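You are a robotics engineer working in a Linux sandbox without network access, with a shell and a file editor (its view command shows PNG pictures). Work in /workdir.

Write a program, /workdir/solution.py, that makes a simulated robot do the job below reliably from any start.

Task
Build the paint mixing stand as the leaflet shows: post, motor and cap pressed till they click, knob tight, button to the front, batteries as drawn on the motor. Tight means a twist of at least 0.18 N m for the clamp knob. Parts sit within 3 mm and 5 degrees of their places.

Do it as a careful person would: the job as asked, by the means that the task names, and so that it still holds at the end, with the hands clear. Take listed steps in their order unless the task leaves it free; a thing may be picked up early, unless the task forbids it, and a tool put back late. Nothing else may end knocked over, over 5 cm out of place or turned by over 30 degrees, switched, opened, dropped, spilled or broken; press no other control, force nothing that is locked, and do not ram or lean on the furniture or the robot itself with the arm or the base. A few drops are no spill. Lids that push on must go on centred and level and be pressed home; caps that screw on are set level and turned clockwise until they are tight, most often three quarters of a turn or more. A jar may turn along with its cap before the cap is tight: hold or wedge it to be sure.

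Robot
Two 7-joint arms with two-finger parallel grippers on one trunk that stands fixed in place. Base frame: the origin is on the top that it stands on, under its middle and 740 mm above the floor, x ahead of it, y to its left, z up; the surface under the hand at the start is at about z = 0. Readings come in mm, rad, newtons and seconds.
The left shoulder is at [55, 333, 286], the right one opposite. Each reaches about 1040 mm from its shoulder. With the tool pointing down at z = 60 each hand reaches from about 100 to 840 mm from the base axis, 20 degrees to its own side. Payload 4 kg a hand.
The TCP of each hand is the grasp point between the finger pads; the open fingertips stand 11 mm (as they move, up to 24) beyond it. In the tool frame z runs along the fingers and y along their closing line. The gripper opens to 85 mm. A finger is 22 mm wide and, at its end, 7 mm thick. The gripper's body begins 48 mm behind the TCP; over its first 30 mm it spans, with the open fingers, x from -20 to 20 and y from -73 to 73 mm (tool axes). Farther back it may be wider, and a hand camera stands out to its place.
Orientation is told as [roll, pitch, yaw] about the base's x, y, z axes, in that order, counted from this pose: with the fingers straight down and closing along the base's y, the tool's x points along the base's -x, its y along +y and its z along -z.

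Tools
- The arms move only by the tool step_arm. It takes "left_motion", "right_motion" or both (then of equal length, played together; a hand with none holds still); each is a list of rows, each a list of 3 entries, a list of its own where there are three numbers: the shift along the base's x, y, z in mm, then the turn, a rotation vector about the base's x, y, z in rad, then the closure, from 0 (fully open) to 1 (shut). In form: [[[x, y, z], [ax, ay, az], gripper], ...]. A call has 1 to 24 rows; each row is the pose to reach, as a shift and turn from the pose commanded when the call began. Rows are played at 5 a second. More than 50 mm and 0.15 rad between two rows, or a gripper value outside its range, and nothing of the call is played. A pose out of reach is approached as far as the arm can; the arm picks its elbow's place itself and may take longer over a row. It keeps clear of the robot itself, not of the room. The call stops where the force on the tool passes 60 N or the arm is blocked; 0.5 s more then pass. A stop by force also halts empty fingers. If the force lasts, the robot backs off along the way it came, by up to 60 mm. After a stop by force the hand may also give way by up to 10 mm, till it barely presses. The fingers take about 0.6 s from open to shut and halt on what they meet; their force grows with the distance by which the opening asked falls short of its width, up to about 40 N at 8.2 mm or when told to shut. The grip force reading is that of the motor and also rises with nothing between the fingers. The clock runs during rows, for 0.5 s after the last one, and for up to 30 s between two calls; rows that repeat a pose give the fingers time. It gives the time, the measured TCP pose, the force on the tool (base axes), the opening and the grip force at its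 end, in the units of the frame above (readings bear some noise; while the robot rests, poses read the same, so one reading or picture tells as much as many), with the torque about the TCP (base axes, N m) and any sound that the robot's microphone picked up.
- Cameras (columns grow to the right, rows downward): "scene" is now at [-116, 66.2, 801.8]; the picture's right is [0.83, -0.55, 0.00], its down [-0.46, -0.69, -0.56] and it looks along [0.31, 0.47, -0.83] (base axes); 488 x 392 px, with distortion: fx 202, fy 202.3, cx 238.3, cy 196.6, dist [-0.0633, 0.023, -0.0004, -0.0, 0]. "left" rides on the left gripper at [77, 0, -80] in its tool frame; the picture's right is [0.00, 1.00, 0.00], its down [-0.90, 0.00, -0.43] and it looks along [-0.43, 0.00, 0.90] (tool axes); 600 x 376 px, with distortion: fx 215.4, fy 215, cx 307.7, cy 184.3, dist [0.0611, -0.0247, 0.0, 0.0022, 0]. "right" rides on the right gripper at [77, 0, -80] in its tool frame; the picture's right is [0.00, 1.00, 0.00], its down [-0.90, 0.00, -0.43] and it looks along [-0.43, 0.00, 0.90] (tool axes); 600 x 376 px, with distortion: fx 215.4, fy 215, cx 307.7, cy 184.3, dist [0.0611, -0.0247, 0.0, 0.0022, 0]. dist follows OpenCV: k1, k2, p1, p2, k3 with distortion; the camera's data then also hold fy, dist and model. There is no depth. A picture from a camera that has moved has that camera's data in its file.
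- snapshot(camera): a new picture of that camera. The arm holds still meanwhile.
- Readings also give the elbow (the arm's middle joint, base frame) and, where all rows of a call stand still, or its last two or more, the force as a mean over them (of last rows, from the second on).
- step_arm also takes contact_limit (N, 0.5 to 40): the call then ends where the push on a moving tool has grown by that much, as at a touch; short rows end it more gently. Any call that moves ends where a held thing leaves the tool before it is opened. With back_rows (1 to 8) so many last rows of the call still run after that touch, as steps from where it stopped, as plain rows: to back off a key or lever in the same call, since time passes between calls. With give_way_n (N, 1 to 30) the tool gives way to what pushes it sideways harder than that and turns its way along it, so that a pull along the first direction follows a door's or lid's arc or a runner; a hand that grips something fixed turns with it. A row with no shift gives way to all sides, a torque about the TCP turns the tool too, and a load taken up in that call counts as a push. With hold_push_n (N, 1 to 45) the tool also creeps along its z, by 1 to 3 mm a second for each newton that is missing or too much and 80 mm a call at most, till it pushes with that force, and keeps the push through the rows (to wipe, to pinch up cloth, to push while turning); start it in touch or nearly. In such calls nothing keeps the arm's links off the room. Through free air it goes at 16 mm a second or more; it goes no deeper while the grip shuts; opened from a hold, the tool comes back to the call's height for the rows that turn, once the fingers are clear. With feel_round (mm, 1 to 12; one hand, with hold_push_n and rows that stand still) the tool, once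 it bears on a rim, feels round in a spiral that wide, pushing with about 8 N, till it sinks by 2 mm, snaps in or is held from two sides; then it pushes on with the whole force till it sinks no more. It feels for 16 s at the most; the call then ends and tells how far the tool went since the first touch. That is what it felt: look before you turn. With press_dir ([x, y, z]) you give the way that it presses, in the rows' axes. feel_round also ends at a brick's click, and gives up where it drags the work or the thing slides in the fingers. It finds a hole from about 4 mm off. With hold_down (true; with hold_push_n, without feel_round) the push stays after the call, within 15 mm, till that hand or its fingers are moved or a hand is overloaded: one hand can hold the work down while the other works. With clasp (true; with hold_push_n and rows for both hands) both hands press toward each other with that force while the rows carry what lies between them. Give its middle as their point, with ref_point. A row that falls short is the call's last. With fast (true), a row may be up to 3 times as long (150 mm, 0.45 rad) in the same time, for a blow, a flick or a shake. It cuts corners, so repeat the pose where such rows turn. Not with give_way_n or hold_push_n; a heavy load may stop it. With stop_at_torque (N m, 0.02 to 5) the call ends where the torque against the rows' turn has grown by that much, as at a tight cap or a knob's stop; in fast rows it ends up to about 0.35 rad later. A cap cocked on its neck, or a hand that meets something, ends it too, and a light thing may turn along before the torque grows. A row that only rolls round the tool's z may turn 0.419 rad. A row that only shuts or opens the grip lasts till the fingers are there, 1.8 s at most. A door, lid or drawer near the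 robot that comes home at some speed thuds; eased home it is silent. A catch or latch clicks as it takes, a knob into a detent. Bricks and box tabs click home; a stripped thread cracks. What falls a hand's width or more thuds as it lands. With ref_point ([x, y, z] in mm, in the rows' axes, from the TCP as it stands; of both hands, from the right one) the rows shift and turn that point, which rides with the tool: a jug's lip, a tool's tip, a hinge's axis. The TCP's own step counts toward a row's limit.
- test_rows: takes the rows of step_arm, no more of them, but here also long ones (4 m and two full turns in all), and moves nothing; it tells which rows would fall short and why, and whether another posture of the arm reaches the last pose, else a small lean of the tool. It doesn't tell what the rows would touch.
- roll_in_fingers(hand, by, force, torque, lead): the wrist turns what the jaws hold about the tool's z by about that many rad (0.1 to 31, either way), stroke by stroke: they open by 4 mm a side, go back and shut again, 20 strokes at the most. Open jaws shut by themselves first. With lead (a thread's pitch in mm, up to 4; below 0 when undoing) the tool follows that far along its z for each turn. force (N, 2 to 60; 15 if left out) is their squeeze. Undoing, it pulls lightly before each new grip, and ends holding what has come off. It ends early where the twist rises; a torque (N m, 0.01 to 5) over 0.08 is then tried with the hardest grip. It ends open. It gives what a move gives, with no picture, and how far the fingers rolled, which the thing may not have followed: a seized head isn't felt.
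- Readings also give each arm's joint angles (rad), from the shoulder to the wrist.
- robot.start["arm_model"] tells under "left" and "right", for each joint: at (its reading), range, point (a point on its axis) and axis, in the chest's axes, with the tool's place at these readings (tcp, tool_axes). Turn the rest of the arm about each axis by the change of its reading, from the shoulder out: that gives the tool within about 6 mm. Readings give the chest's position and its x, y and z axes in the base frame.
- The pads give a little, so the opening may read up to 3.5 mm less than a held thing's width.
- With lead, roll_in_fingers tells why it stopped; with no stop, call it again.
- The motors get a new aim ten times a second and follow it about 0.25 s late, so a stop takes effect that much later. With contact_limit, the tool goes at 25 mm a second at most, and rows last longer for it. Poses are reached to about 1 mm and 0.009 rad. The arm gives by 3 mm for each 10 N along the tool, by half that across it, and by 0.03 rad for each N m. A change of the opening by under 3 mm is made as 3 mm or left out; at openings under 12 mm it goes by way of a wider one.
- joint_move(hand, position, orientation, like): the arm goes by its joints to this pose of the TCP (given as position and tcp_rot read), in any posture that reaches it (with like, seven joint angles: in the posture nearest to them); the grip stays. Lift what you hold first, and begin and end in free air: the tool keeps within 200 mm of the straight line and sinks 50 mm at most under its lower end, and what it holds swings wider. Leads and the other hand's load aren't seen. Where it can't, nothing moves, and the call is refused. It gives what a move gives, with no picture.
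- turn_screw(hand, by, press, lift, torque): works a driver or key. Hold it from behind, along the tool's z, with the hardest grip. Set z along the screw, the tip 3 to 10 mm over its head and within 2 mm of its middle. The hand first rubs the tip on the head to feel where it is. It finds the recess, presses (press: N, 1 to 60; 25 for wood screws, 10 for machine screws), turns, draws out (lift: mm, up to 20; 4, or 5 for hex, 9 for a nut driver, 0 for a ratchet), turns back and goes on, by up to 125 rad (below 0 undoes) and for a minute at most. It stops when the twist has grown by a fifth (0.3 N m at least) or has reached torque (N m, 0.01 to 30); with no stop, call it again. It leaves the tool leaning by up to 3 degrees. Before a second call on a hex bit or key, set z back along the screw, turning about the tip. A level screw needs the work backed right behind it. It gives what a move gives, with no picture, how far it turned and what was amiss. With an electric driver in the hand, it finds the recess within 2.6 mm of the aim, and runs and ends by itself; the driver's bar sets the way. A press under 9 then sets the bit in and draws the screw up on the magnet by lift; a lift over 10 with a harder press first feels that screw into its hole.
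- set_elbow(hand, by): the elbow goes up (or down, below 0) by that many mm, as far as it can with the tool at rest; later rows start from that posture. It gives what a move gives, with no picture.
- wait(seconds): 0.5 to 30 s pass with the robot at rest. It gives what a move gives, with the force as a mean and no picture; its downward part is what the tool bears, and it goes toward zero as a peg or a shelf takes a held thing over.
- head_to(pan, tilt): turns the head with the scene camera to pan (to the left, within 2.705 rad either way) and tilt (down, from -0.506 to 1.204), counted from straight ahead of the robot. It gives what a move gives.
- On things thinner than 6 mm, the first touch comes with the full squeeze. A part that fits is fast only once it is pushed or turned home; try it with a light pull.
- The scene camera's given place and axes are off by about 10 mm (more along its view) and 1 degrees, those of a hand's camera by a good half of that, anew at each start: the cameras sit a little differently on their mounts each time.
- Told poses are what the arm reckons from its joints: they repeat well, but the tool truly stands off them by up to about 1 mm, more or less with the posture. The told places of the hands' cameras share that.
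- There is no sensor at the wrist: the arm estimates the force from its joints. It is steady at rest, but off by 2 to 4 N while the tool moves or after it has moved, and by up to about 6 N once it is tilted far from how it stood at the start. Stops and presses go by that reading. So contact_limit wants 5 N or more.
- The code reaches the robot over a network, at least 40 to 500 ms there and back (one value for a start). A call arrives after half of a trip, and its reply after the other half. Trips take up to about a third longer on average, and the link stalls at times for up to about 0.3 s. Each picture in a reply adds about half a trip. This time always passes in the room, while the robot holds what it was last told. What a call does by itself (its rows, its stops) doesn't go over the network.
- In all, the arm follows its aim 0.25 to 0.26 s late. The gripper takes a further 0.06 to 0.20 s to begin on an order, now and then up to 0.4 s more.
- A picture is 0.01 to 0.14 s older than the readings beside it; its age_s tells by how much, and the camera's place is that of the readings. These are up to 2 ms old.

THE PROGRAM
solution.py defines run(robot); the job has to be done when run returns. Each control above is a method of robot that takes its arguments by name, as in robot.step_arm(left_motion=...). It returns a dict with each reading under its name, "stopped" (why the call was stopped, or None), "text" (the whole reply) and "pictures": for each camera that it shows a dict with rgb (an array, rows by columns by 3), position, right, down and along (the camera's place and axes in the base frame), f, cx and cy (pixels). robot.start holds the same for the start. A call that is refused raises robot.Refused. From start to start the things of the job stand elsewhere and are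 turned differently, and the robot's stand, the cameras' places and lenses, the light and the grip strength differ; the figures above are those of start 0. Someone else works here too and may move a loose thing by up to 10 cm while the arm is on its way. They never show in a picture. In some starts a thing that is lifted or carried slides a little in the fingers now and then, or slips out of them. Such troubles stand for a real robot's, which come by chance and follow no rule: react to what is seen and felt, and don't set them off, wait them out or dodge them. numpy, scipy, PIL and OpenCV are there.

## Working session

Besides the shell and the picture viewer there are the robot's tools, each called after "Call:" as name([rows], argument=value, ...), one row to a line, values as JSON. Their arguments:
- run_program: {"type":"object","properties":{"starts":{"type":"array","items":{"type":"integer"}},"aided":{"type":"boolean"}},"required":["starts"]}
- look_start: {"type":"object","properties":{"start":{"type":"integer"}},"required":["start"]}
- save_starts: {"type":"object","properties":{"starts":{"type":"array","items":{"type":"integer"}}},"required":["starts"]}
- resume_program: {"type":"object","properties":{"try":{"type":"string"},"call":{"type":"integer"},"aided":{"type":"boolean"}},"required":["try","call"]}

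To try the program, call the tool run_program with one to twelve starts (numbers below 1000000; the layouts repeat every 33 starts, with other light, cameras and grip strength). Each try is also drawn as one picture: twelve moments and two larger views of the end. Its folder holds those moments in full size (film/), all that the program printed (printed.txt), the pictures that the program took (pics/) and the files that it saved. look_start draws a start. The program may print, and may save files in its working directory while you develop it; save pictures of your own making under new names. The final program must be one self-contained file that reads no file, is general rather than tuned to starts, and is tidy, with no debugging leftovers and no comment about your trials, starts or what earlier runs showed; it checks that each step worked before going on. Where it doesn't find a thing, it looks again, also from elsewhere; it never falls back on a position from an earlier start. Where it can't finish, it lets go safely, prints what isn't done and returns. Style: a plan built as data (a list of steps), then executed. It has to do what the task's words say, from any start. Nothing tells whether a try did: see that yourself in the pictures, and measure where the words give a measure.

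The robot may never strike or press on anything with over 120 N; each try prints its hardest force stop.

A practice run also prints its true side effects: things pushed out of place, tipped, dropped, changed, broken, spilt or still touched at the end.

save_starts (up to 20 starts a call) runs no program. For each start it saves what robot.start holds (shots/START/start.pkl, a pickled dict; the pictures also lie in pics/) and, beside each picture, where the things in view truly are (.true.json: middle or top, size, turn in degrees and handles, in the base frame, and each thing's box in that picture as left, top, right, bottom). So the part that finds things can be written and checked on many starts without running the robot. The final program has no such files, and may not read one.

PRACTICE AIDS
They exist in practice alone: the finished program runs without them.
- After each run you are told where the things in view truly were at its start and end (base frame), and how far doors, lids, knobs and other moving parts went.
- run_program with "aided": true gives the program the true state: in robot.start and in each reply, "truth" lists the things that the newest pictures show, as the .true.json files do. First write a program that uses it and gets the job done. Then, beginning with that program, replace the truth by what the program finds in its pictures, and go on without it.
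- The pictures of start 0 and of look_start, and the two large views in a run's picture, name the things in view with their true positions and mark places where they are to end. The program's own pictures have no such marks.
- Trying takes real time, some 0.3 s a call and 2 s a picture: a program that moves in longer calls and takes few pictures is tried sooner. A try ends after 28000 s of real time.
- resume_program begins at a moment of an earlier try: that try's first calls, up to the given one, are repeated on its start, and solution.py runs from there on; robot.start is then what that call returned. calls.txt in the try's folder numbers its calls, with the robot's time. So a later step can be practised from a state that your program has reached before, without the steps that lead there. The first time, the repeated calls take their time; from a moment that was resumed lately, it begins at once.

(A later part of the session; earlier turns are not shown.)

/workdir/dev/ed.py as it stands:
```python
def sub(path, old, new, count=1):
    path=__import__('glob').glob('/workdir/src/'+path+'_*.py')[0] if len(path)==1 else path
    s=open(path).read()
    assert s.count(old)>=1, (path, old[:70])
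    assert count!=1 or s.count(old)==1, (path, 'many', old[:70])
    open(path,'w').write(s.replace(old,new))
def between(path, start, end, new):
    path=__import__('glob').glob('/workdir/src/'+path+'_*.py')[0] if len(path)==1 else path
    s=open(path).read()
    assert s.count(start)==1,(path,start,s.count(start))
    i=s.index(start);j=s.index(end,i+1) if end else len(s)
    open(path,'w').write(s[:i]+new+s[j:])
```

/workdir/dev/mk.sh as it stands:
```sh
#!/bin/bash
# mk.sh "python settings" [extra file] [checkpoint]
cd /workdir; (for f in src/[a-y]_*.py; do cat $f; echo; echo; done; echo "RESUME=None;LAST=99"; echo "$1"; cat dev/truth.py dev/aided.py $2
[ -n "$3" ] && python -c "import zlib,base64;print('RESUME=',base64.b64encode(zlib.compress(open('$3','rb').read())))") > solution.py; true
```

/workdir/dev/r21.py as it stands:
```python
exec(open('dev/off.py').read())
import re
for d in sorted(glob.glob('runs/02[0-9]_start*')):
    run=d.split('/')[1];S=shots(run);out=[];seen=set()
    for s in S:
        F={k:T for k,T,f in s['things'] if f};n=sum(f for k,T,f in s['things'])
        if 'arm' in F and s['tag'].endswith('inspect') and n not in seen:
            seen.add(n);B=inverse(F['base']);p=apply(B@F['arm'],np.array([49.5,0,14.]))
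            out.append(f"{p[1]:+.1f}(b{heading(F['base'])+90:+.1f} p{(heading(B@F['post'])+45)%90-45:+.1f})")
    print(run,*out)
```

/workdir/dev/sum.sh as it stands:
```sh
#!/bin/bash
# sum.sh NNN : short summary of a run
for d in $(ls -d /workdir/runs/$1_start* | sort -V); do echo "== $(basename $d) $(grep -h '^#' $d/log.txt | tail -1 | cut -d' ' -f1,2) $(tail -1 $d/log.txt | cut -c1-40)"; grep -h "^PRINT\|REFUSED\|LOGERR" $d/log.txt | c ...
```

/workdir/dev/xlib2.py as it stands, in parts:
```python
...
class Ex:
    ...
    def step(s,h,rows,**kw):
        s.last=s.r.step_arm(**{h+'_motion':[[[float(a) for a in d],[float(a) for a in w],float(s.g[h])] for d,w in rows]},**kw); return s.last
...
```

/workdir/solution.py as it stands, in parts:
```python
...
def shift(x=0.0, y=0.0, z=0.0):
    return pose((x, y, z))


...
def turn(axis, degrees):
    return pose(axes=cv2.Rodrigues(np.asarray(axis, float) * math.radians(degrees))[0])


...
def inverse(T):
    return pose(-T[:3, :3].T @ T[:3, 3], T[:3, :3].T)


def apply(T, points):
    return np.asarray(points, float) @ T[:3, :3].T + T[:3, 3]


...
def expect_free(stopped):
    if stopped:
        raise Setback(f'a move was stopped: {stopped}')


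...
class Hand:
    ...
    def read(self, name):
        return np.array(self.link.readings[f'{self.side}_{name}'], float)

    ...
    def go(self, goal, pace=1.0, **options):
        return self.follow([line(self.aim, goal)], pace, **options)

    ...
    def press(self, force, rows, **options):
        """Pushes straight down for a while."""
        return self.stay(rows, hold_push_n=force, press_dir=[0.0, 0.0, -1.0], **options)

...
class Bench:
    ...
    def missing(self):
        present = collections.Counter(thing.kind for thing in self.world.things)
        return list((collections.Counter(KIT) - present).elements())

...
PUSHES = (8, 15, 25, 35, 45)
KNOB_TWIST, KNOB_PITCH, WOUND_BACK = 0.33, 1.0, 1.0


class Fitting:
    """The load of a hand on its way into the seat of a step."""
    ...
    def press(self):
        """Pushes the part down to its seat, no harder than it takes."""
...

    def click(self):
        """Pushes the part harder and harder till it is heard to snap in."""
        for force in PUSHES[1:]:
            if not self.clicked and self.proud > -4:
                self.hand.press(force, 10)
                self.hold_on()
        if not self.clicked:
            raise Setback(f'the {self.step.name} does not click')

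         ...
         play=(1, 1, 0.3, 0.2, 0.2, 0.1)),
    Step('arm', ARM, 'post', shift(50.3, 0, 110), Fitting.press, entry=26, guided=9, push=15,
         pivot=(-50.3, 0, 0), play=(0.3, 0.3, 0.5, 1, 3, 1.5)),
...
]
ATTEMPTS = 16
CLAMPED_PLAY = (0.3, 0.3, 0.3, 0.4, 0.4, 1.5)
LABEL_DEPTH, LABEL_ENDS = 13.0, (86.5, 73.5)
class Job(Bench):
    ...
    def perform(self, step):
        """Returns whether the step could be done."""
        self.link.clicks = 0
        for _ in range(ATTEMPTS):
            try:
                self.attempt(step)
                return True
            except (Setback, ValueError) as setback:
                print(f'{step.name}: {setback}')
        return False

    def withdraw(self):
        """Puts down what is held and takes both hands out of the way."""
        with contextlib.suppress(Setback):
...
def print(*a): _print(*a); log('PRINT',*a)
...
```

```bash
cd /workdir && python - <<'E'
exec(open('dev/ed.py').read())
sub('n','''KNOB_TWIST, KNOB_PITCH, WOUND_BACK = 0.33, 1.0, 1.0
''','''KNOB_TWIST, KNOB_PITCH, WOUND_BACK = 0.33, 1.0, 1.0
KNOB_DRAG_DEGREES = 0.8
''')
sub('n','''    def click(self):
''','''    def lay(self):
        """Pushes the part down and swings it a little against the way that the knob will drag it."""
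        self.press()
        pivot = shift(*apply(self.goal, self.step.pivot))
        expect_free(self.hand.go(pivot @ turn(Z, KNOB_DRAG_DEGREES) @ inverse(pivot) @ self.hand.aim, 0.05))

    def click(self):
''')
sub('y',"shift(50.3, 0, 110), Fitting.press,","shift(50.3, 0, 110), Fitting.lay,")
sub('y','''ATTEMPTS = 16
''','''ATTEMPTS, SEARCHES = 16, 3
''')
sub('y','''        self.link.clicks = 0
        for _ in range(ATTEMPTS):
''','''        self.link.clicks = fruitless = 0
        for _ in range(ATTEMPTS):
''')
sub('y','''                print(f'{step.name}: {setback}')
''','''                print(f'{step.name}: {setback}')
            fruitless += step.kind in self.missing() and not self.astray
            if fruitless == SEARCHES:
                break
''')
E
dev/mk.sh "" && python -c "import ast;ast.parse(open('solution.py').read())"
```

```text
(no output)
```

Call:
run_program(starts=[44,45,46,47,48,49,50], aided=true)

```text
start 44: the program ran to its end; ended at 871 s after 333 calls; force stops 0; side effects: none; picture: runs/023_start44/film.png
truly, at the start (base frame, mm): green mixing beaker middle [171.0, 318.0, 39.0], turned -107.0 degrees; mixer arm middle [123.0, 501.0, 10.0], turned -112.0 degrees; long whisk middle [367.0, 190.0, 101.0], turned -91.0 degrees; red-tipped battery middle [246.0, 231.0, 25.0], turned 27.0 degrees; red-tipped battery middle [368.0, 242.0, 31.0], turned -91.0 degrees; square post middle [384.0, 622.0, 68.0], turned -102.0 degrees; clamp knob middle [158.0, 658.0, 10.0], turned -68.0 degrees; mixer motor middle [225.0, 578.0, 51.0], turned -94.0 degrees; battery cap middle [239.0, 142.0, 12.0], turned -110.0 degrees; blue spinner arm middle [335.0, -5.0, 13.0], turned 0.0 degrees; orange spinner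 arm middle [335.0, 60.0, 13.0], turned 0.0 degrees; spinner leaflet middle [569.0, -140.0, 133.0], turned -90.0 degrees; spinner base middle [310.0, -140.0, 40.0], turned -90.0 degrees; canvas peg middle [185.0, 5.0, 15.0], turned -90.0 degrees; canvas peg middle [185.0, 60.0, 15.0], turned -90.0 degrees; thrust ring middle [195.0, -55.0, 6.0], turned -90.0 degrees
truly, at the end (base frame, mm): green mixing beaker middle [294.0, 384.0, 57.0], turned 131.0 degrees; mixer arm middle [295.0, 435.0, 138.0], turned -91.0 degrees; square post middle [295.0, 485.0, 86.0], turned 180.0 degrees; clamp knob middle [295.0, 485.0, 152.0], turned -110.0 degrees; mixer motor middle [293.0, 385.0, 194.0], turned -90.0 degrees; battery cap middle [294.0, 385.0, 249.0], turned 89.0 degrees; square canvas middle [345.0, -365.0, 43.0], turned -90.0 degrees; canvas rest middle [345.0, -365.0, 18.0], turned -90.0 degrees
The paint mixing stand is built.

start 45: the program ran to its end; ended at 1160 s after 374 calls; force stops 0; side effects: none; picture: runs/023_start45/film.png
truly, at the start (base frame, mm): green mixing beaker middle [369.0, -16.0, 39.0], turned 163.0 degrees; mixer arm middle [21.0, 184.0, 10.0], turned -139.0 degrees; long whisk middle [285.0, -67.0, 101.0], turned -90.0 degrees; red-tipped battery middle [285.0, -15.0, 31.0], turned -90.0 degrees; square post middle [339.0, 381.0, 14.0], turned 20.0 degrees; clamp knob middle [144.0, 352.0, 10.0], turned -113.0 degrees; mixer motor middle [134.0, 235.0, 51.0], turned -61.0 degrees; battery cap middle [178.0, -86.0, 12.0], turned -179.0 degrees; mixer leaflet middle [532.0, 145.0, 133.0], turned -90.0 degrees; whisk holder middle [285.0, -20.0, 74.0], turned -90.0 degrees; spinner leaflet middle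 [519.0, -390.0, 133.0], turned -90.0 degrees; orange spinner arm middle [285.0, -190.0, 13.0], turned 0.0 degrees; mixer stand base middle [245.0, 174.0, 24.0], turned -90.0 degrees; blue spinner arm middle [285.0, -255.0, 13.0], turned 0.0 degrees
truly, at the end (base frame, mm): green mixing beaker middle [245.0, 135.0, 57.0], turned 80.0 degrees; mixer arm middle [245.0, 185.0, 138.0], turned -90.0 degrees; long whisk middle [244.0, 135.0, 101.0], turned 61.0 degrees; square post middle [245.0, 235.0, 86.0], turned -90.0 degrees; clamp knob middle [245.0, 235.0, 152.0], turned -148.0 degrees; mixer motor middle [244.0, 135.0, 194.0], turned -90.0 degrees; battery cap middle [245.0, 135.0, 249.0], turned -90.0 degrees; square canvas middle [295.0, -615.0, 43.0], turned -90.0 degrees; canvas rest middle [295.0, -615.0, 18.0], turned -90.0 degrees; spinner leaflet middle [519.0, -390.0, 133.0], turned -90.0 degrees; slotted hub middle [150.0, -475.0, 15.0], turned -90.0 degrees; spinner base middle [260.0, -390.0, 40.0], turned -90.0 degrees
The paint mixing stand is built.

start 46: the program ran to its end; ended at 835 s after 326 calls; force stops 0; side effects: none; picture: runs/023_start46/film.png
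truly, at the start (base frame, mm): green mixing beaker middle [104.0, -79.0, 39.0], turned 2.0 degrees; mixer arm middle [81.0, 185.0, 10.0], turned -68.0 degrees; long whisk middle [332.0, -143.0, 101.0], turned -69.0 degrees; red-tipped battery middle [434.0, 96.0, 25.0], turned 152.0 degrees; red-tipped battery middle [313.0, -94.0, 31.0], turned -69.0 degrees; square post middle [506.0, 262.0, 68.0], turned -90.0 degrees; clamp knob middle [209.0, 294.0, 10.0], turned -52.0 degrees; mixer motor middle [384.0, 261.0, 51.0], turned -57.0 degrees; battery cap middle [180.0, -50.0, 12.0], turned 53.0 degrees; mixer leaflet middle [571.0, 9.0, 133.0], turned -94.0 degrees; whisk holder middle [315.0, -99.0, 74.0], turned -69.0 degrees; orange spinner arm middle [335.0, -240.0, 13.0], turned 0.0 degrees; blue spinner arm middle [335.0, -305.0, 13.0], turned 0.0 degrees; mixer stand base middle [295.0, 125.0, 24.0], turned -90.0 degrees; spinner leaflet middle [569.0, -440.0, 133.0], turned -90.0 degrees; canvas peg middle [185.0, -240.0, 15.0], turned -90.0 degrees
truly, at the end (base frame, mm): green mixing beaker middle [296.0, 86.0, 57.0], turned 46.0 degrees; mixer arm middle [295.0, 135.0, 138.0], turned -90.0 degrees; long whisk middle [295.0, 86.0, 101.0], turned -36.0 degrees; square post middle [295.0, 185.0, 86.0], turned -90.0 degrees; clamp knob middle [295.0, 185.0, 152.0], turned -5.0 degrees; mixer motor middle [294.0, 85.0, 194.0], turned -91.0 degrees; battery cap middle [295.0, 85.0, 249.0], turned 89.0 degrees; square canvas middle [345.0, -665.0, 43.0], turned -90.0 degrees; canvas rest middle [345.0, -665.0, 18.0], turned -90.0 degrees; slotted hub middle [200.0, -525.0, 15.0], turned -90.0 degrees; spinner base middle [310.0, -440.0, 40.0], turned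 -90.0 degrees; spinner leaflet middle [569.0, -440.0, 133.0], turned -90.0 degrees; thumb nut middle [185.0, -440.0, 7.0], turned -90.0 degrees
arm: the arm has been moved
The paint mixing stand is built.

start 47: the program ran to its end; ended at 932 s after 336 calls; force stops 0; side effects: none; picture: runs/023_start47/film.png
truly, at the start (base frame, mm): green mixing beaker middle [157.0, 62.0, 39.0], turned 171.0 degrees; mixer arm middle [136.0, 204.0, 10.0], turned -132.0 degrees; long whisk middle [357.0, -106.0, 101.0], turned -87.0 degrees; red-tipped battery middle [427.0, -129.0, 25.0], turned -13.0 degrees; red-tipped battery middle [355.0, -54.0, 31.0], turned -87.0 degrees; square post middle [403.0, 349.0, 14.0], turned 139.0 degrees; clamp knob middle [280.0, 314.0, 10.0], turned 80.0 degrees; mixer motor middle [401.0, 187.0, 51.0], turned -107.0 degrees; battery cap middle [259.0, -41.0, 12.0], turned 13.0 degrees; whisk holder middle [355.0, -59.0, 74.0], turned -87.0 degrees; orange spinner arm middle [335.0, -240.0, 13.0], turned 0.0 degrees; mixer leaflet middle [574.0, 128.0, 133.0], turned -91.0 degrees; mixer stand base middle [295.0, 124.0, 24.0], turned -90.0 degrees; blue spinner arm middle [335.0, -305.0, 13.0], turned 0.0 degrees; canvas peg middle [185.0, -240.0, 15.0], turned -90.0 degrees; canvas peg middle [185.0, -295.0, 15.0], turned -90.0 degrees
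truly, at the end (base frame, mm): green mixing beaker middle [295.0, 86.0, 57.0], turned -76.0 degrees; mixer arm middle [294.0, 135.0, 138.0], turned -91.0 degrees; long whisk middle [294.0, 85.0, 101.0], turned 35.0 degrees; square post middle [295.0, 185.0, 86.0], turned -90.0 degrees; clamp knob middle [295.0, 185.0, 152.0], turned 73.0 degrees; mixer motor middle [292.0, 85.0, 194.0], turned -91.0 degrees; battery cap middle [293.0, 85.0, 249.0], turned -91.0 degrees; square canvas middle [345.0, -665.0, 43.0], turned -90.0 degrees; canvas rest middle [345.0, -665.0, 18.0], turned -90.0 degrees; slotted hub middle [200.0, -525.0, 15.0], turned -90.0 degrees; spinner base middle [310.0, -440.0, 40.0], turned -90.0 degrees; spinner leaflet middle [569.0, -440.0, 133.0], turned -90.0 degrees; thumb nut middle [185.0, -440.0, 7.0], turned -90.0 degrees
arm: a move was stopped: stopped in row 1 (right hand): the held thing left the tool; the commanded pose is now the measured one
The paint mixing stand is built.

start 48: the program ran to its end; ended at 1000 s after 357 calls; force stops 0; side effects: none; picture: runs/023_start48/film.png
truly, at the start (base frame, mm): green mixing beaker middle [143.0, -2.0, 39.0], turned 120.0 degrees; mixer arm middle [182.0, 172.0, 10.0], turned -82.0 degrees; long whisk middle [354.0, -64.0, 101.0], turned -85.0 degrees; red-tipped battery middle [23.0, 184.0, 25.0], turned 37.0 degrees; red-tipped battery middle [349.0, -13.0, 31.0], turned -85.0 degrees; square post middle [381.0, 441.0, 14.0], turned 165.0 degrees; clamp knob middle [201.0, 313.0, 10.0], turned -85.0 degrees; mixer motor middle [296.0, 385.0, 19.0], turned -126.0 degrees; battery cap middle [230.0, 33.0, 12.0], turned -79.0 degrees; whisk holder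 middle [349.0, -18.0, 74.0], turned -85.0 degrees; mixer leaflet middle [541.0, 145.0, 133.0], turned -101.0 degrees; mixer stand base middle [295.0, 224.0, 24.0], turned -90.0 degrees; orange spinner arm middle [335.0, -140.0, 13.0], turned 0.0 degrees; blue spinner arm middle [335.0, -205.0, 13.0], turned 0.0 degrees; canvas peg middle [185.0, -140.0, 15.0], turned -90.0 degrees; canvas peg middle [185.0, -195.0, 15.0], turned -90.0 degrees
truly, at the end (base frame, mm): green mixing beaker middle [296.0, 185.0, 57.0], turned -45.0 degrees; mixer arm middle [295.0, 235.0, 138.0], turned -90.0 degrees; square post middle [295.0, 285.0, 86.0], turned -90.0 degrees; clamp knob middle [295.0, 285.0, 152.0], turned -89.0 degrees; mixer motor middle [295.0, 185.0, 194.0], turned -90.0 degrees; battery cap middle [296.0, 185.0, 249.0], turned -90.0 degrees; square canvas middle [345.0, -565.0, 43.0], turned -90.0 degrees; canvas rest middle [345.0, -565.0, 18.0], turned -90.0 degrees; slotted hub middle [200.0, -425.0, 15.0], turned -90.0 degrees
The paint mixing stand is built.

start 49: the program ran to its end; ended at 1080 s after 373 calls; force stops 0; side effects: none; picture: runs/023_start49/film.png
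truly, at the start (base frame, mm): green mixing beaker middle [109.0, -175.0, 39.0], turned -30.0 degrees; mixer arm middle [95.0, 194.0, 10.0], turned 164.0 degrees; long whisk middle [321.0, -107.0, 101.0], turned -95.0 degrees; red-tipped battery middle [169.0, 116.0, 25.0], turned 81.0 degrees; red-tipped battery middle [325.0, -55.0, 31.0], turned -95.0 degrees; square post middle [357.0, 383.0, 13.0], turned 78.0 degrees; clamp knob middle [192.0, 371.0, 10.0], turned -77.0 degrees; mixer motor middle [251.0, 291.0, 19.0], turned -151.0 degrees; battery cap middle [156.0, -26.0, 12.0], turned -36.0 degrees; mixer leaflet middle [494.0, 66.0, 133.0], turned -93.0 degrees; whisk holder middle [325.0, -60.0, 74.0], turned -95.0 degrees; orange spinner arm middle [335.0, -240.0, 13.0], turned 0.0 degrees; mixer stand base middle [295.0, 125.0, 24.0], turned -90.0 degrees; blue spinner arm middle [335.0, -305.0, 13.0], turned 0.0 degrees; spinner leaflet middle [569.0, -440.0, 133.0], turned -90.0 degrees; canvas peg middle [185.0, -240.0, 15.0], turned -90.0 degrees
truly, at the end (base frame, mm): green mixing beaker middle [295.0, 85.0, 57.0], turned -162.0 degrees; mixer arm middle [295.0, 135.0, 138.0], turned -90.0 degrees; long whisk middle [296.0, 86.0, 101.0], turned -40.0 degrees; square post middle [295.0, 185.0, 86.0], turned -90.0 degrees; clamp knob middle [295.0, 185.0, 152.0], turned -91.0 degrees; mixer motor middle [294.0, 85.0, 194.0], turned -90.0 degrees; battery cap middle [295.0, 85.0, 249.0], turned -90.0 degrees; square canvas middle [345.0, -665.0, 43.0], turned -90.0 degrees; canvas rest middle [345.0, -665.0, 18.0], turned -90.0 degrees; slotted hub middle [200.0, -525.0, 15.0], turned -90.0 degrees; spinner base middle [310.0, -440.0,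 40.0], turned -90.0 degrees; spinner leaflet middle [569.0, -440.0, 133.0], turned -90.0 degrees; thumb nut middle [185.0, -440.0, 7.0], turned -90.0 degrees
The paint mixing stand is built.

start 50: the program ran to its end; ended at 1010 s after 367 calls; force stops 0; side effects: none; picture: runs/023_start50/film.png
truly, at the start (base frame, mm): green mixing beaker middle [14.0, 152.0, 39.0], turned -30.0 degrees; mixer arm middle [130.0, 535.0, 10.0], turned -133.0 degrees; long whisk middle [315.0, 69.0, 101.0], turned -101.0 degrees; red-tipped battery middle [154.0, 284.0, 25.0], turned 69.0 degrees; red-tipped battery middle [326.0, 120.0, 31.0], turned -101.0 degrees; square post middle [373.0, 565.0, 14.0], turned 34.0 degrees; clamp knob middle [264.0, 469.0, 10.0], turned -94.0 degrees; mixer motor middle [393.0, 400.0, 51.0], turned -84.0 degrees; battery cap middle [208.0, 178.0, 12.0], turned -115.0 degrees; whisk holder middle [325.0, 115.0, 74.0], turned -101.0 degrees; orange spinner arm middle [335.0, -40.0, 13.0], turned 0.0 degrees; mixer leaflet middle [565.0, 254.0, 133.0], turned -95.0 degrees; blue spinner arm middle [335.0, -105.0, 13.0], turned 0.0 degrees; canvas peg middle [185.0, -40.0, 15.0], turned -90.0 degrees; mixer stand base middle [295.0, 324.0, 24.0], turned -90.0 degrees; canvas peg middle [185.0, -95.0, 15.0], turned -90.0 degrees
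truly, at the end (base frame, mm): green mixing beaker middle [295.0, 284.0, 57.0], turned -112.0 degrees; mixer arm middle [295.0, 335.0, 138.0], turned -91.0 degrees; square post middle [295.0, 385.0, 86.0], turned 90.0 degrees; clamp knob middle [295.0, 385.0, 152.0], turned -179.0 degrees; mixer motor middle [293.0, 285.0, 194.0], turned -90.0 degrees; battery cap middle [294.0, 285.0, 249.0], turned 89.0 degrees; square canvas middle [345.0, -465.0, 43.0], turned -90.0 degrees; canvas rest middle [345.0, -465.0, 18.0], turned -90.0 degrees
The paint mixing stand is built.
```

```bash
cd /workdir; dev/sum.sh 023; sed -i "s/runs\/02\[0-9\]_start\*/runs\/'+sys.argv[1]+'_start*/" dev/r21.py; python dev/r21.py 023; grep -n -B8 -A25 "left the tool" runs/023_start47/log.txt | cut -c1-220 | head -70
```

```text
== 023_start44 #333 t870 END cpu 67 rss 239
1 The paint mixing stand is built.
== 023_start45 #374 t1160 END cpu 95 rss 241
1 The paint mixing stand is built.
== 023_start46 #326 t835 END cpu 71 rss 240
1 arm: the arm has been moved
1 The paint mixing stand is built.
== 023_start47 #336 t932 END cpu 78 rss 241
1 arm: a move was stopped: stopped in row 1 (right hand): the held thing left the tool; the commanded pose is now the measured
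1 The paint mixing stand is built.
== 023_start48 #357 t1000 END cpu 106 rss 240
1 The paint mixing stand is built.
== 023_start49 #373 t1080 END cpu 107 rss 240
1 The paint mixing stand is built.
== 023_start50 #367 t1009 END cpu 81 rss 239
1 The paint mixing stand is built.
023_start44 +0.2(b+0.1 p+0.0) +0.4(b+0.1 p-0.0) -1.8(b+0.2 p-0.1) -0.8(b+0.1 p-0.0) -2.6(b+0.8 p-0.2) -1.6(b+0.1 p-0.1) -1.3(b-0.1 p-0.0)
023_start45 -0.8(b+0.1 p-0.1) -0.3(b-0.2 p-0.0) -1.2(b-0.1 p-0.0) -0.3(b-0.2 p+0.0) -0.2(b-0.1 p+0.0) -1.6(b-0.1 p-0.1) -1.5(b+0.1 p-0.1)
023_start46 -0.2(b-0.2 p+0.1) -1.9(b+0.7 p-0.1) -1.2(b-0.2 p-0.0) -0.7(b-0.1 p-0.1) -1.4(b+0.0 p-0.1) -1.9(b-0.1 p-0.0) -1.4(b+0.2 p-0.1)
023_start47 -0.8(b-0.2 p-0.1) -0.3(b-0.3 p-0.1) -1.8(b-0.2 p-0.1) -2.0(b-0.2 p-0.1) -2.4(b-0.1 p-0.1) -2.7(b-0.2 p-0.1) -2.4(b-0.0 p-0.1)
023_start48 -0.2(b-0.1 p+0.0) +0.2(b+0.1 p+0.1) -0.1(b+0.0 p+0.0) +0.7(b-0.1 p+0.0) -0.4(b+0.2 p+0.0) -0.3(b+0.2 p+0.0) -0.3(b+0.3 p-0.0)
023_start49 -0.3(b-0.2 p+0.0) +0.2(b-0.3 p+0.0) -1.1(b+0.3 p-0.0) -0.3(b+0.0 p-0.0) +0.0(b+0.1 p-0.0) -0.6(b-0.1 p-0.0) -1.2(b+0.1 p-0.0)
023_start50 -0.1(b-0.2 p+0.0) +0.1(b+0.0 p+0.0) -1.0(b+0.0 p-0.1) -1.1(b-0.0 p-0.0) -1.6(b-0.1 p-0.1) -1.8(b-0.1 p-0.1) -2.0(b+0.1 p-0.1)
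115-#117 t315 step_ r 9  [135.  205.   99.6] [   0.1    0.2 -131.7] F [1.5 0.2 0.3] w 55.9 0.0
116-  [34] SEE arm [136.2 204.9  10.2] y-131.7 l0.0 0.72/132 0.72/135 TRUE [136.0, 204.0, 10.0] -132.0 0 0.0
117-#119 t318 step_ r 3 {'contact_limit': 9} [136.6 204.2  54.2] [   0.1    0.1 -131.6] F [0.8 1.  2.1] w 55.9 0.0
118-  [35] SEE arm [136.4 204.2  10.2] y-131.6 l0.0 0.75/151 0.76/152 TRUE [136.0, 204.0, 10.0] -132.0 0 0.0
119-#121 t321 step_ r 3 {'contact_limit': 9} [136.7 204.5  25.6] [   0.1    0.1 -131.6] F [0.6 1.4 1.6] w 55.9 0.0
120-#122 t323 step_ r 2  [136.8 204.4  25.5] [   0.1    0.2 -131.6] F [0.4 1.2 3.7] w 42.1 39.8
121-#123 t324 step_ r 3  [136.5 204.2  55.4] [   0.     0.2 -131.6] F [0.9 0.6 1.3] w 42.1 0.0
122-  [36] HELD arm [137.2 204.5  18.8] y-129.8 l6.8 0.19 0.21 0.22 0.18 0.42 2nd 0.45 slid [ 2.3  0.2 21.8] [-0.3 -6.9 -1.8] TRUE [137.0, 203.0, 10.0] -129.0 0 0.0
123:#125 t326 step_ r 17  [136.7 204.3  59.3] [   0.1    0.2 -131.6] F [0.4 1.  1.1] w 22.1 0.2 stopped in row 1 (right hand): the held thing left the tool; the commanded pose is now the measured one
124:PRINT arm: a move was stopped: stopped in row 1 (right hand): the held thing left the tool; the commanded pose is now the measured one
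125-#126 t328 step_ r 2  [136.7 204.2  59.1] [   0.1    0.2 -131.6] F [0.3 1.  1.2] w 55.9 0.1
126-#127 t331 step_ r 14  [ 91.9 126.4 280.5] [  -0.1   17.7 -120. ] F [-0.1  0.2  1.3] w 84.8 0.1
127-#129 t336 step_ r 15  [244.5 142.9 266.1] [  0.  -28.  150.1] F [-0.4 -0.2  0.9] w 84.8 0.0
128-#131 t339 step_ r 10  [137.3  82.1 266.6] [ -0.1 -28.1  90. ] F [0.  1.6 1.2] w 84.8 0.0
129-#133 t343 step_ r 14  [260.7 204.4 266.2] [  -0.2  -28.1 -179.8] F [ 0.1 -0.1  0.8] w 84.8 0.0
130-#135 t350 step_ r 6  [150.6 210.5 122.5] [   0.1  -28.1 -150.1] F [ 0.1  1.  -0.2] w 84.8 0.0
131-#137 t355 step_ r 20  [144.9 188.9 122.3] [  0.  -27.9 120. ] F [0.5 0.  2.2] w 84.8 0.2
132-#139 t361 step_ r 20  [123.1  68.4 348.7] [  -5.8    1.3 -104.7] F [-1.2  0.7  1.5] w 84.8 0.0
133-#140 t366 step_ r 20  [147.4 209.9 121.9] [ -0.1 -13.9  30.2] F [0.4 0.8 1.5] w 84.8 0.0
134-#142 t370 step_ r 14  [172.5 141.9  99.5] [ -0.1  18.  -60.2] F [-0.3  0.4  0.9] w 84.8 0.1
135-WORLD base [295.8 125.4  24. ] y-90.5 l0.0 | leaflet [573.5 128.3 131.3] y-91.6 l0.0 | holder [354.4 -58.9  74. ] y-87.4 l0.0 | motor [401.5 186.5  51. ] y-107.2 l0.0 | beaker [295.5  85.4  57. ] y-90.5 l0.0 | post [
136-PLAN arm  r0/0:3.1 0s
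137-#144 t377 step_ r 11  [136.4 203.7 100.1] [   0.     0.  -128.5] F [0.6 1.5 0.3] w 55.9 0.0
138-  [45] SEE arm [136.9 203.6  10.2] y-128.5 l0.0 0.76/120 0.76/120 TRUE [137.0, 203.0, 10.0] -129.0 0 0.0
139-#146 t380 step_ r 3 {'contact_limit': 9} [137.  203.4  54.9] [   0.    -0.1 -128.5] F [1.5 1.5 2.1] w 55.9 0.1
140-  [46] SEE arm [137.3 203.4  10.2] y-128.5 l0.0 0.74/152 0.74/152 TRUE [137.0, 203.0, 10.0] -129.0 0 0.0
141-#148 t383 step_ r 3 {'contact_limit': 9} [137.4 203.6  25.4] [   0.     0.  -128.5] F [-0.2  1.5  1.1] w 55.9 0.0
142-#149 t384 step_ r 2  [137.2 203.5  25.3] [   0.     0.  -128.5] F [-1.2 -0.6  1.8] w 42.1 39.7
143-#150 t386 step_ r 3  [137.6 203.   55.4] [   0.     0.  -128.5] F [ 1.   0.9 -1.4] w 42.1 40.2
144-  [47] HELD arm [138.1 203.1  41.2] y-128.6 l0.3 0.75 0.66 0.46 0.75 0.75 slid [ 0.3  0.3 -0.7] [-0.2  0.3  0.1] TRUE [137.0, 203.0, 40.0] -129.0 0 30.0
145-#152 t391 step_ r 20  [295.3 134.  192.1] [ -0.3  -0.3 -90.6] F [0.6 0.8 1.6] w 42.1 39.3
146-#153 t393 step_ r 3  [295.6 134.7 213.8] [ -0.3  -0.3 -90.1] F [0.1 0.7 0.1] w 42.1 39.7
147-#154 t394 step_ r 4  [335.2 134.1 213.5] [ -0.3  -0.3 -90.2] F [-0.9  1.2 -0.8] w 42.1 39.7
148-  [48] HELD arm [335.3 134.4 199.4] y-90.3 l0.1 0.79 0.78 0.50 0.79 0.79 slid [ 0.3  0.1 -0.8] [-0.2  0.4  0.1] TRUE [334.0, 134.0, 199.0] -90.0 0 188.0
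149-#156 t397 step_ r 6  [254.9 134.2 213.9] [ -0.2  -0.3 -90.1] F [ 0.1 -0.1 -0.4] w 42.1 40.0
```

```bash
cd /workdir && for s in 44 45 47 48 50; do grep -A5 "enter arm" runs/023_start$s/log.txt | cut -c1-200; grep -B3 "enter arm" runs/023_start$s/log.txt | grep step_ | tail -1 | cut -c1-200; echo; done
```

```text
  enter arm proud -0.3 off [0.2 0.1]
#133 t329 step_ l 4  [295.2 447.8 156.8] [ -0.2 -29.5 -89.1] F [-1.5 -0.4  7.2] w 42.0 48.6
#134 t331 step_ l 2  [295.2 447.8 156.8] [ -0.3 -29.5 -89.1] F [0.  1.2 3.4] w 56.0 0.1
#135 t333 step_ l 5  [294.6 485.3 220.5] [ -0.2 -29.4 -89.1] F [ 1.5 -0.2  1.1] w 56.0 0.0
  [40] SITS arm 0.74/104 [ 0.2 -0.1  1. ] [ 0.1  0.9 -0.5] TRUE [295.0, 434.0, 136.0] -90.0 3 122.0
CHECKPOINT knob 136 cpu 51
#132 t328 step_ l 5 {'contact_limit': 6} [294.8 447.8 156.8] [ -0.3 -29.5 -89.6] F [-0.5  1.2  5.1] w 42.0 48.7

  enter arm proud -0.1 off [0.3 0. ]
#160 t456 step_ r 4  [244.9 183.9 152.8] [ 0.3 -0.5 90.6] F [ 1.7 -0.5  2.6] w 42.1 37.0
#161 t458 step_ r 2  [244.9 184.2 151.5] [ 0.8 -0.3 91. ] F [ 1.   0.4 -0.5] w 56.2 0.0
#162 t460 step_ r 5  [246.  183.9 226.7] [ 0.8 -0.4 91. ] F [1.6 0.3 0.8] w 56.2 0.0
  [45] SITS arm 0.77/154 [ 0.7 -0.   0.7] [ 2.4  0.8 -0.4] TRUE [245.0, 184.0, 136.0] -90.0 3 122.0
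CHECKPOINT knob 163 cpu 74
#159 t454 step_ r 5 {'contact_limit': 6} [244.6 184.  152.9] [ 0.5 -0.3 90.1] F [1.5 0.2 0.8] w 42.1 36.6

  enter arm proud 0.3 off [0.1 0.4]
#163 t409 step_ r 4  [295.7 134.7 153. ] [  0.    0.3 -89.5] F [-1.4 -2.1  5.5] w 42.1 40.1
#164 t410 step_ r 2  [295.7 134.6 152.9] [  0.    0.3 -89.5] F [0.  0.6 1.5] w 55.9 0.1
#165 t412 step_ r 5  [295.9 133.8 226.8] [  0.2  -0.1 -89.5] F [1.  0.1 2.1] w 55.9 0.1
  [51] SITS arm 0.80/116 [-0.1  0.3  2.9] [ 3.7  0.2 -0.1] TRUE [295.0, 134.0, 136.0] -90.0 3 122.0
CHECKPOINT knob 166 cpu 61
#162 t407 step_ r 5 {'contact_limit': 6} [295.2 134.7 152.9] [  0.    0.4 -90.1] F [-0.7 -1.4  4.2] w 42.1 39.1

  enter arm proud 0.9 off [-0.2  0.7]
#141 t355 step_ r 4  [295.6 234.4 153.5] [  0.   -0.1 -89.8] F [-2.5  1.2  4.1] w 42.0 39.8
#142 t357 step_ r 2  [295.7 234.4 153.3] [  0.    0.  -89.8] F [-1.3  1.5  1.6] w 56.0 0.0
#143 t358 step_ r 5  [295.5 233.8 226.9] [  0.1  -0.5 -89.8] F [-0.7  0.9  0.4] w 56.0 0.1
  [40] SITS arm 0.79/133 [0.1 0.9 3.3] [ 4.2 -0.2  0.4] TRUE [295.0, 234.0, 136.0] -90.0 3 122.0
CHECKPOINT knob 144 cpu 54
#140 t353 step_ r 5 {'contact_limit': 6} [295.1 234.4 153.6] [  0.   -0.2 -90.4] F [-2.6 -0.9  4.7] w 42.0 39.9

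  enter arm proud -0.4 off [ 0.2 -0.1]
#140 t360 step_ l 4  [296.3 340.5 156.5] [  0.1 -14.8 -89. ] F [-1.1  0.8  2.7] w 42.0 43.3
#141 t362 step_ l 2  [296.3 340.5 156.4] [  0.1 -14.8 -88.9] F [-0.3  0.9 -0.2] w 55.9 0.0
#142 t364 step_ l 5  [296.  359.4 227.8] [  0.1 -14.7 -88.9] F [ 0.6  1.7 -1.2] w 55.9 0.0
  [41] SITS arm 0.80/128 [0.  1.8 2.3] [ 3.8 -0.1 -0. ] TRUE [295.0, 334.0, 136.0] -90.0 3 122.0
CHECKPOINT knob 143 cpu 55
#139 t359 step_ l 5 {'contact_limit': 6} [295.6 340.2 156.5] [  0.3 -14.9 -90. ] F [-0.2  1.1  2.6] w 42.0 43.1
```

```bash
cd /workdir && python - <<'E'
exec(open('dev/ed.py').read())
sub('n','KNOB_DRAG_DEGREES = 0.8\n','')
between('n','    def lay(self):','    def click(self):','')
sub('y',"Fitting.lay,","Fitting.press,")
E
dev/mk.sh "" && python -c "import ast;ast.parse(open('solution.py').read())"
```

```text
(no output)
```

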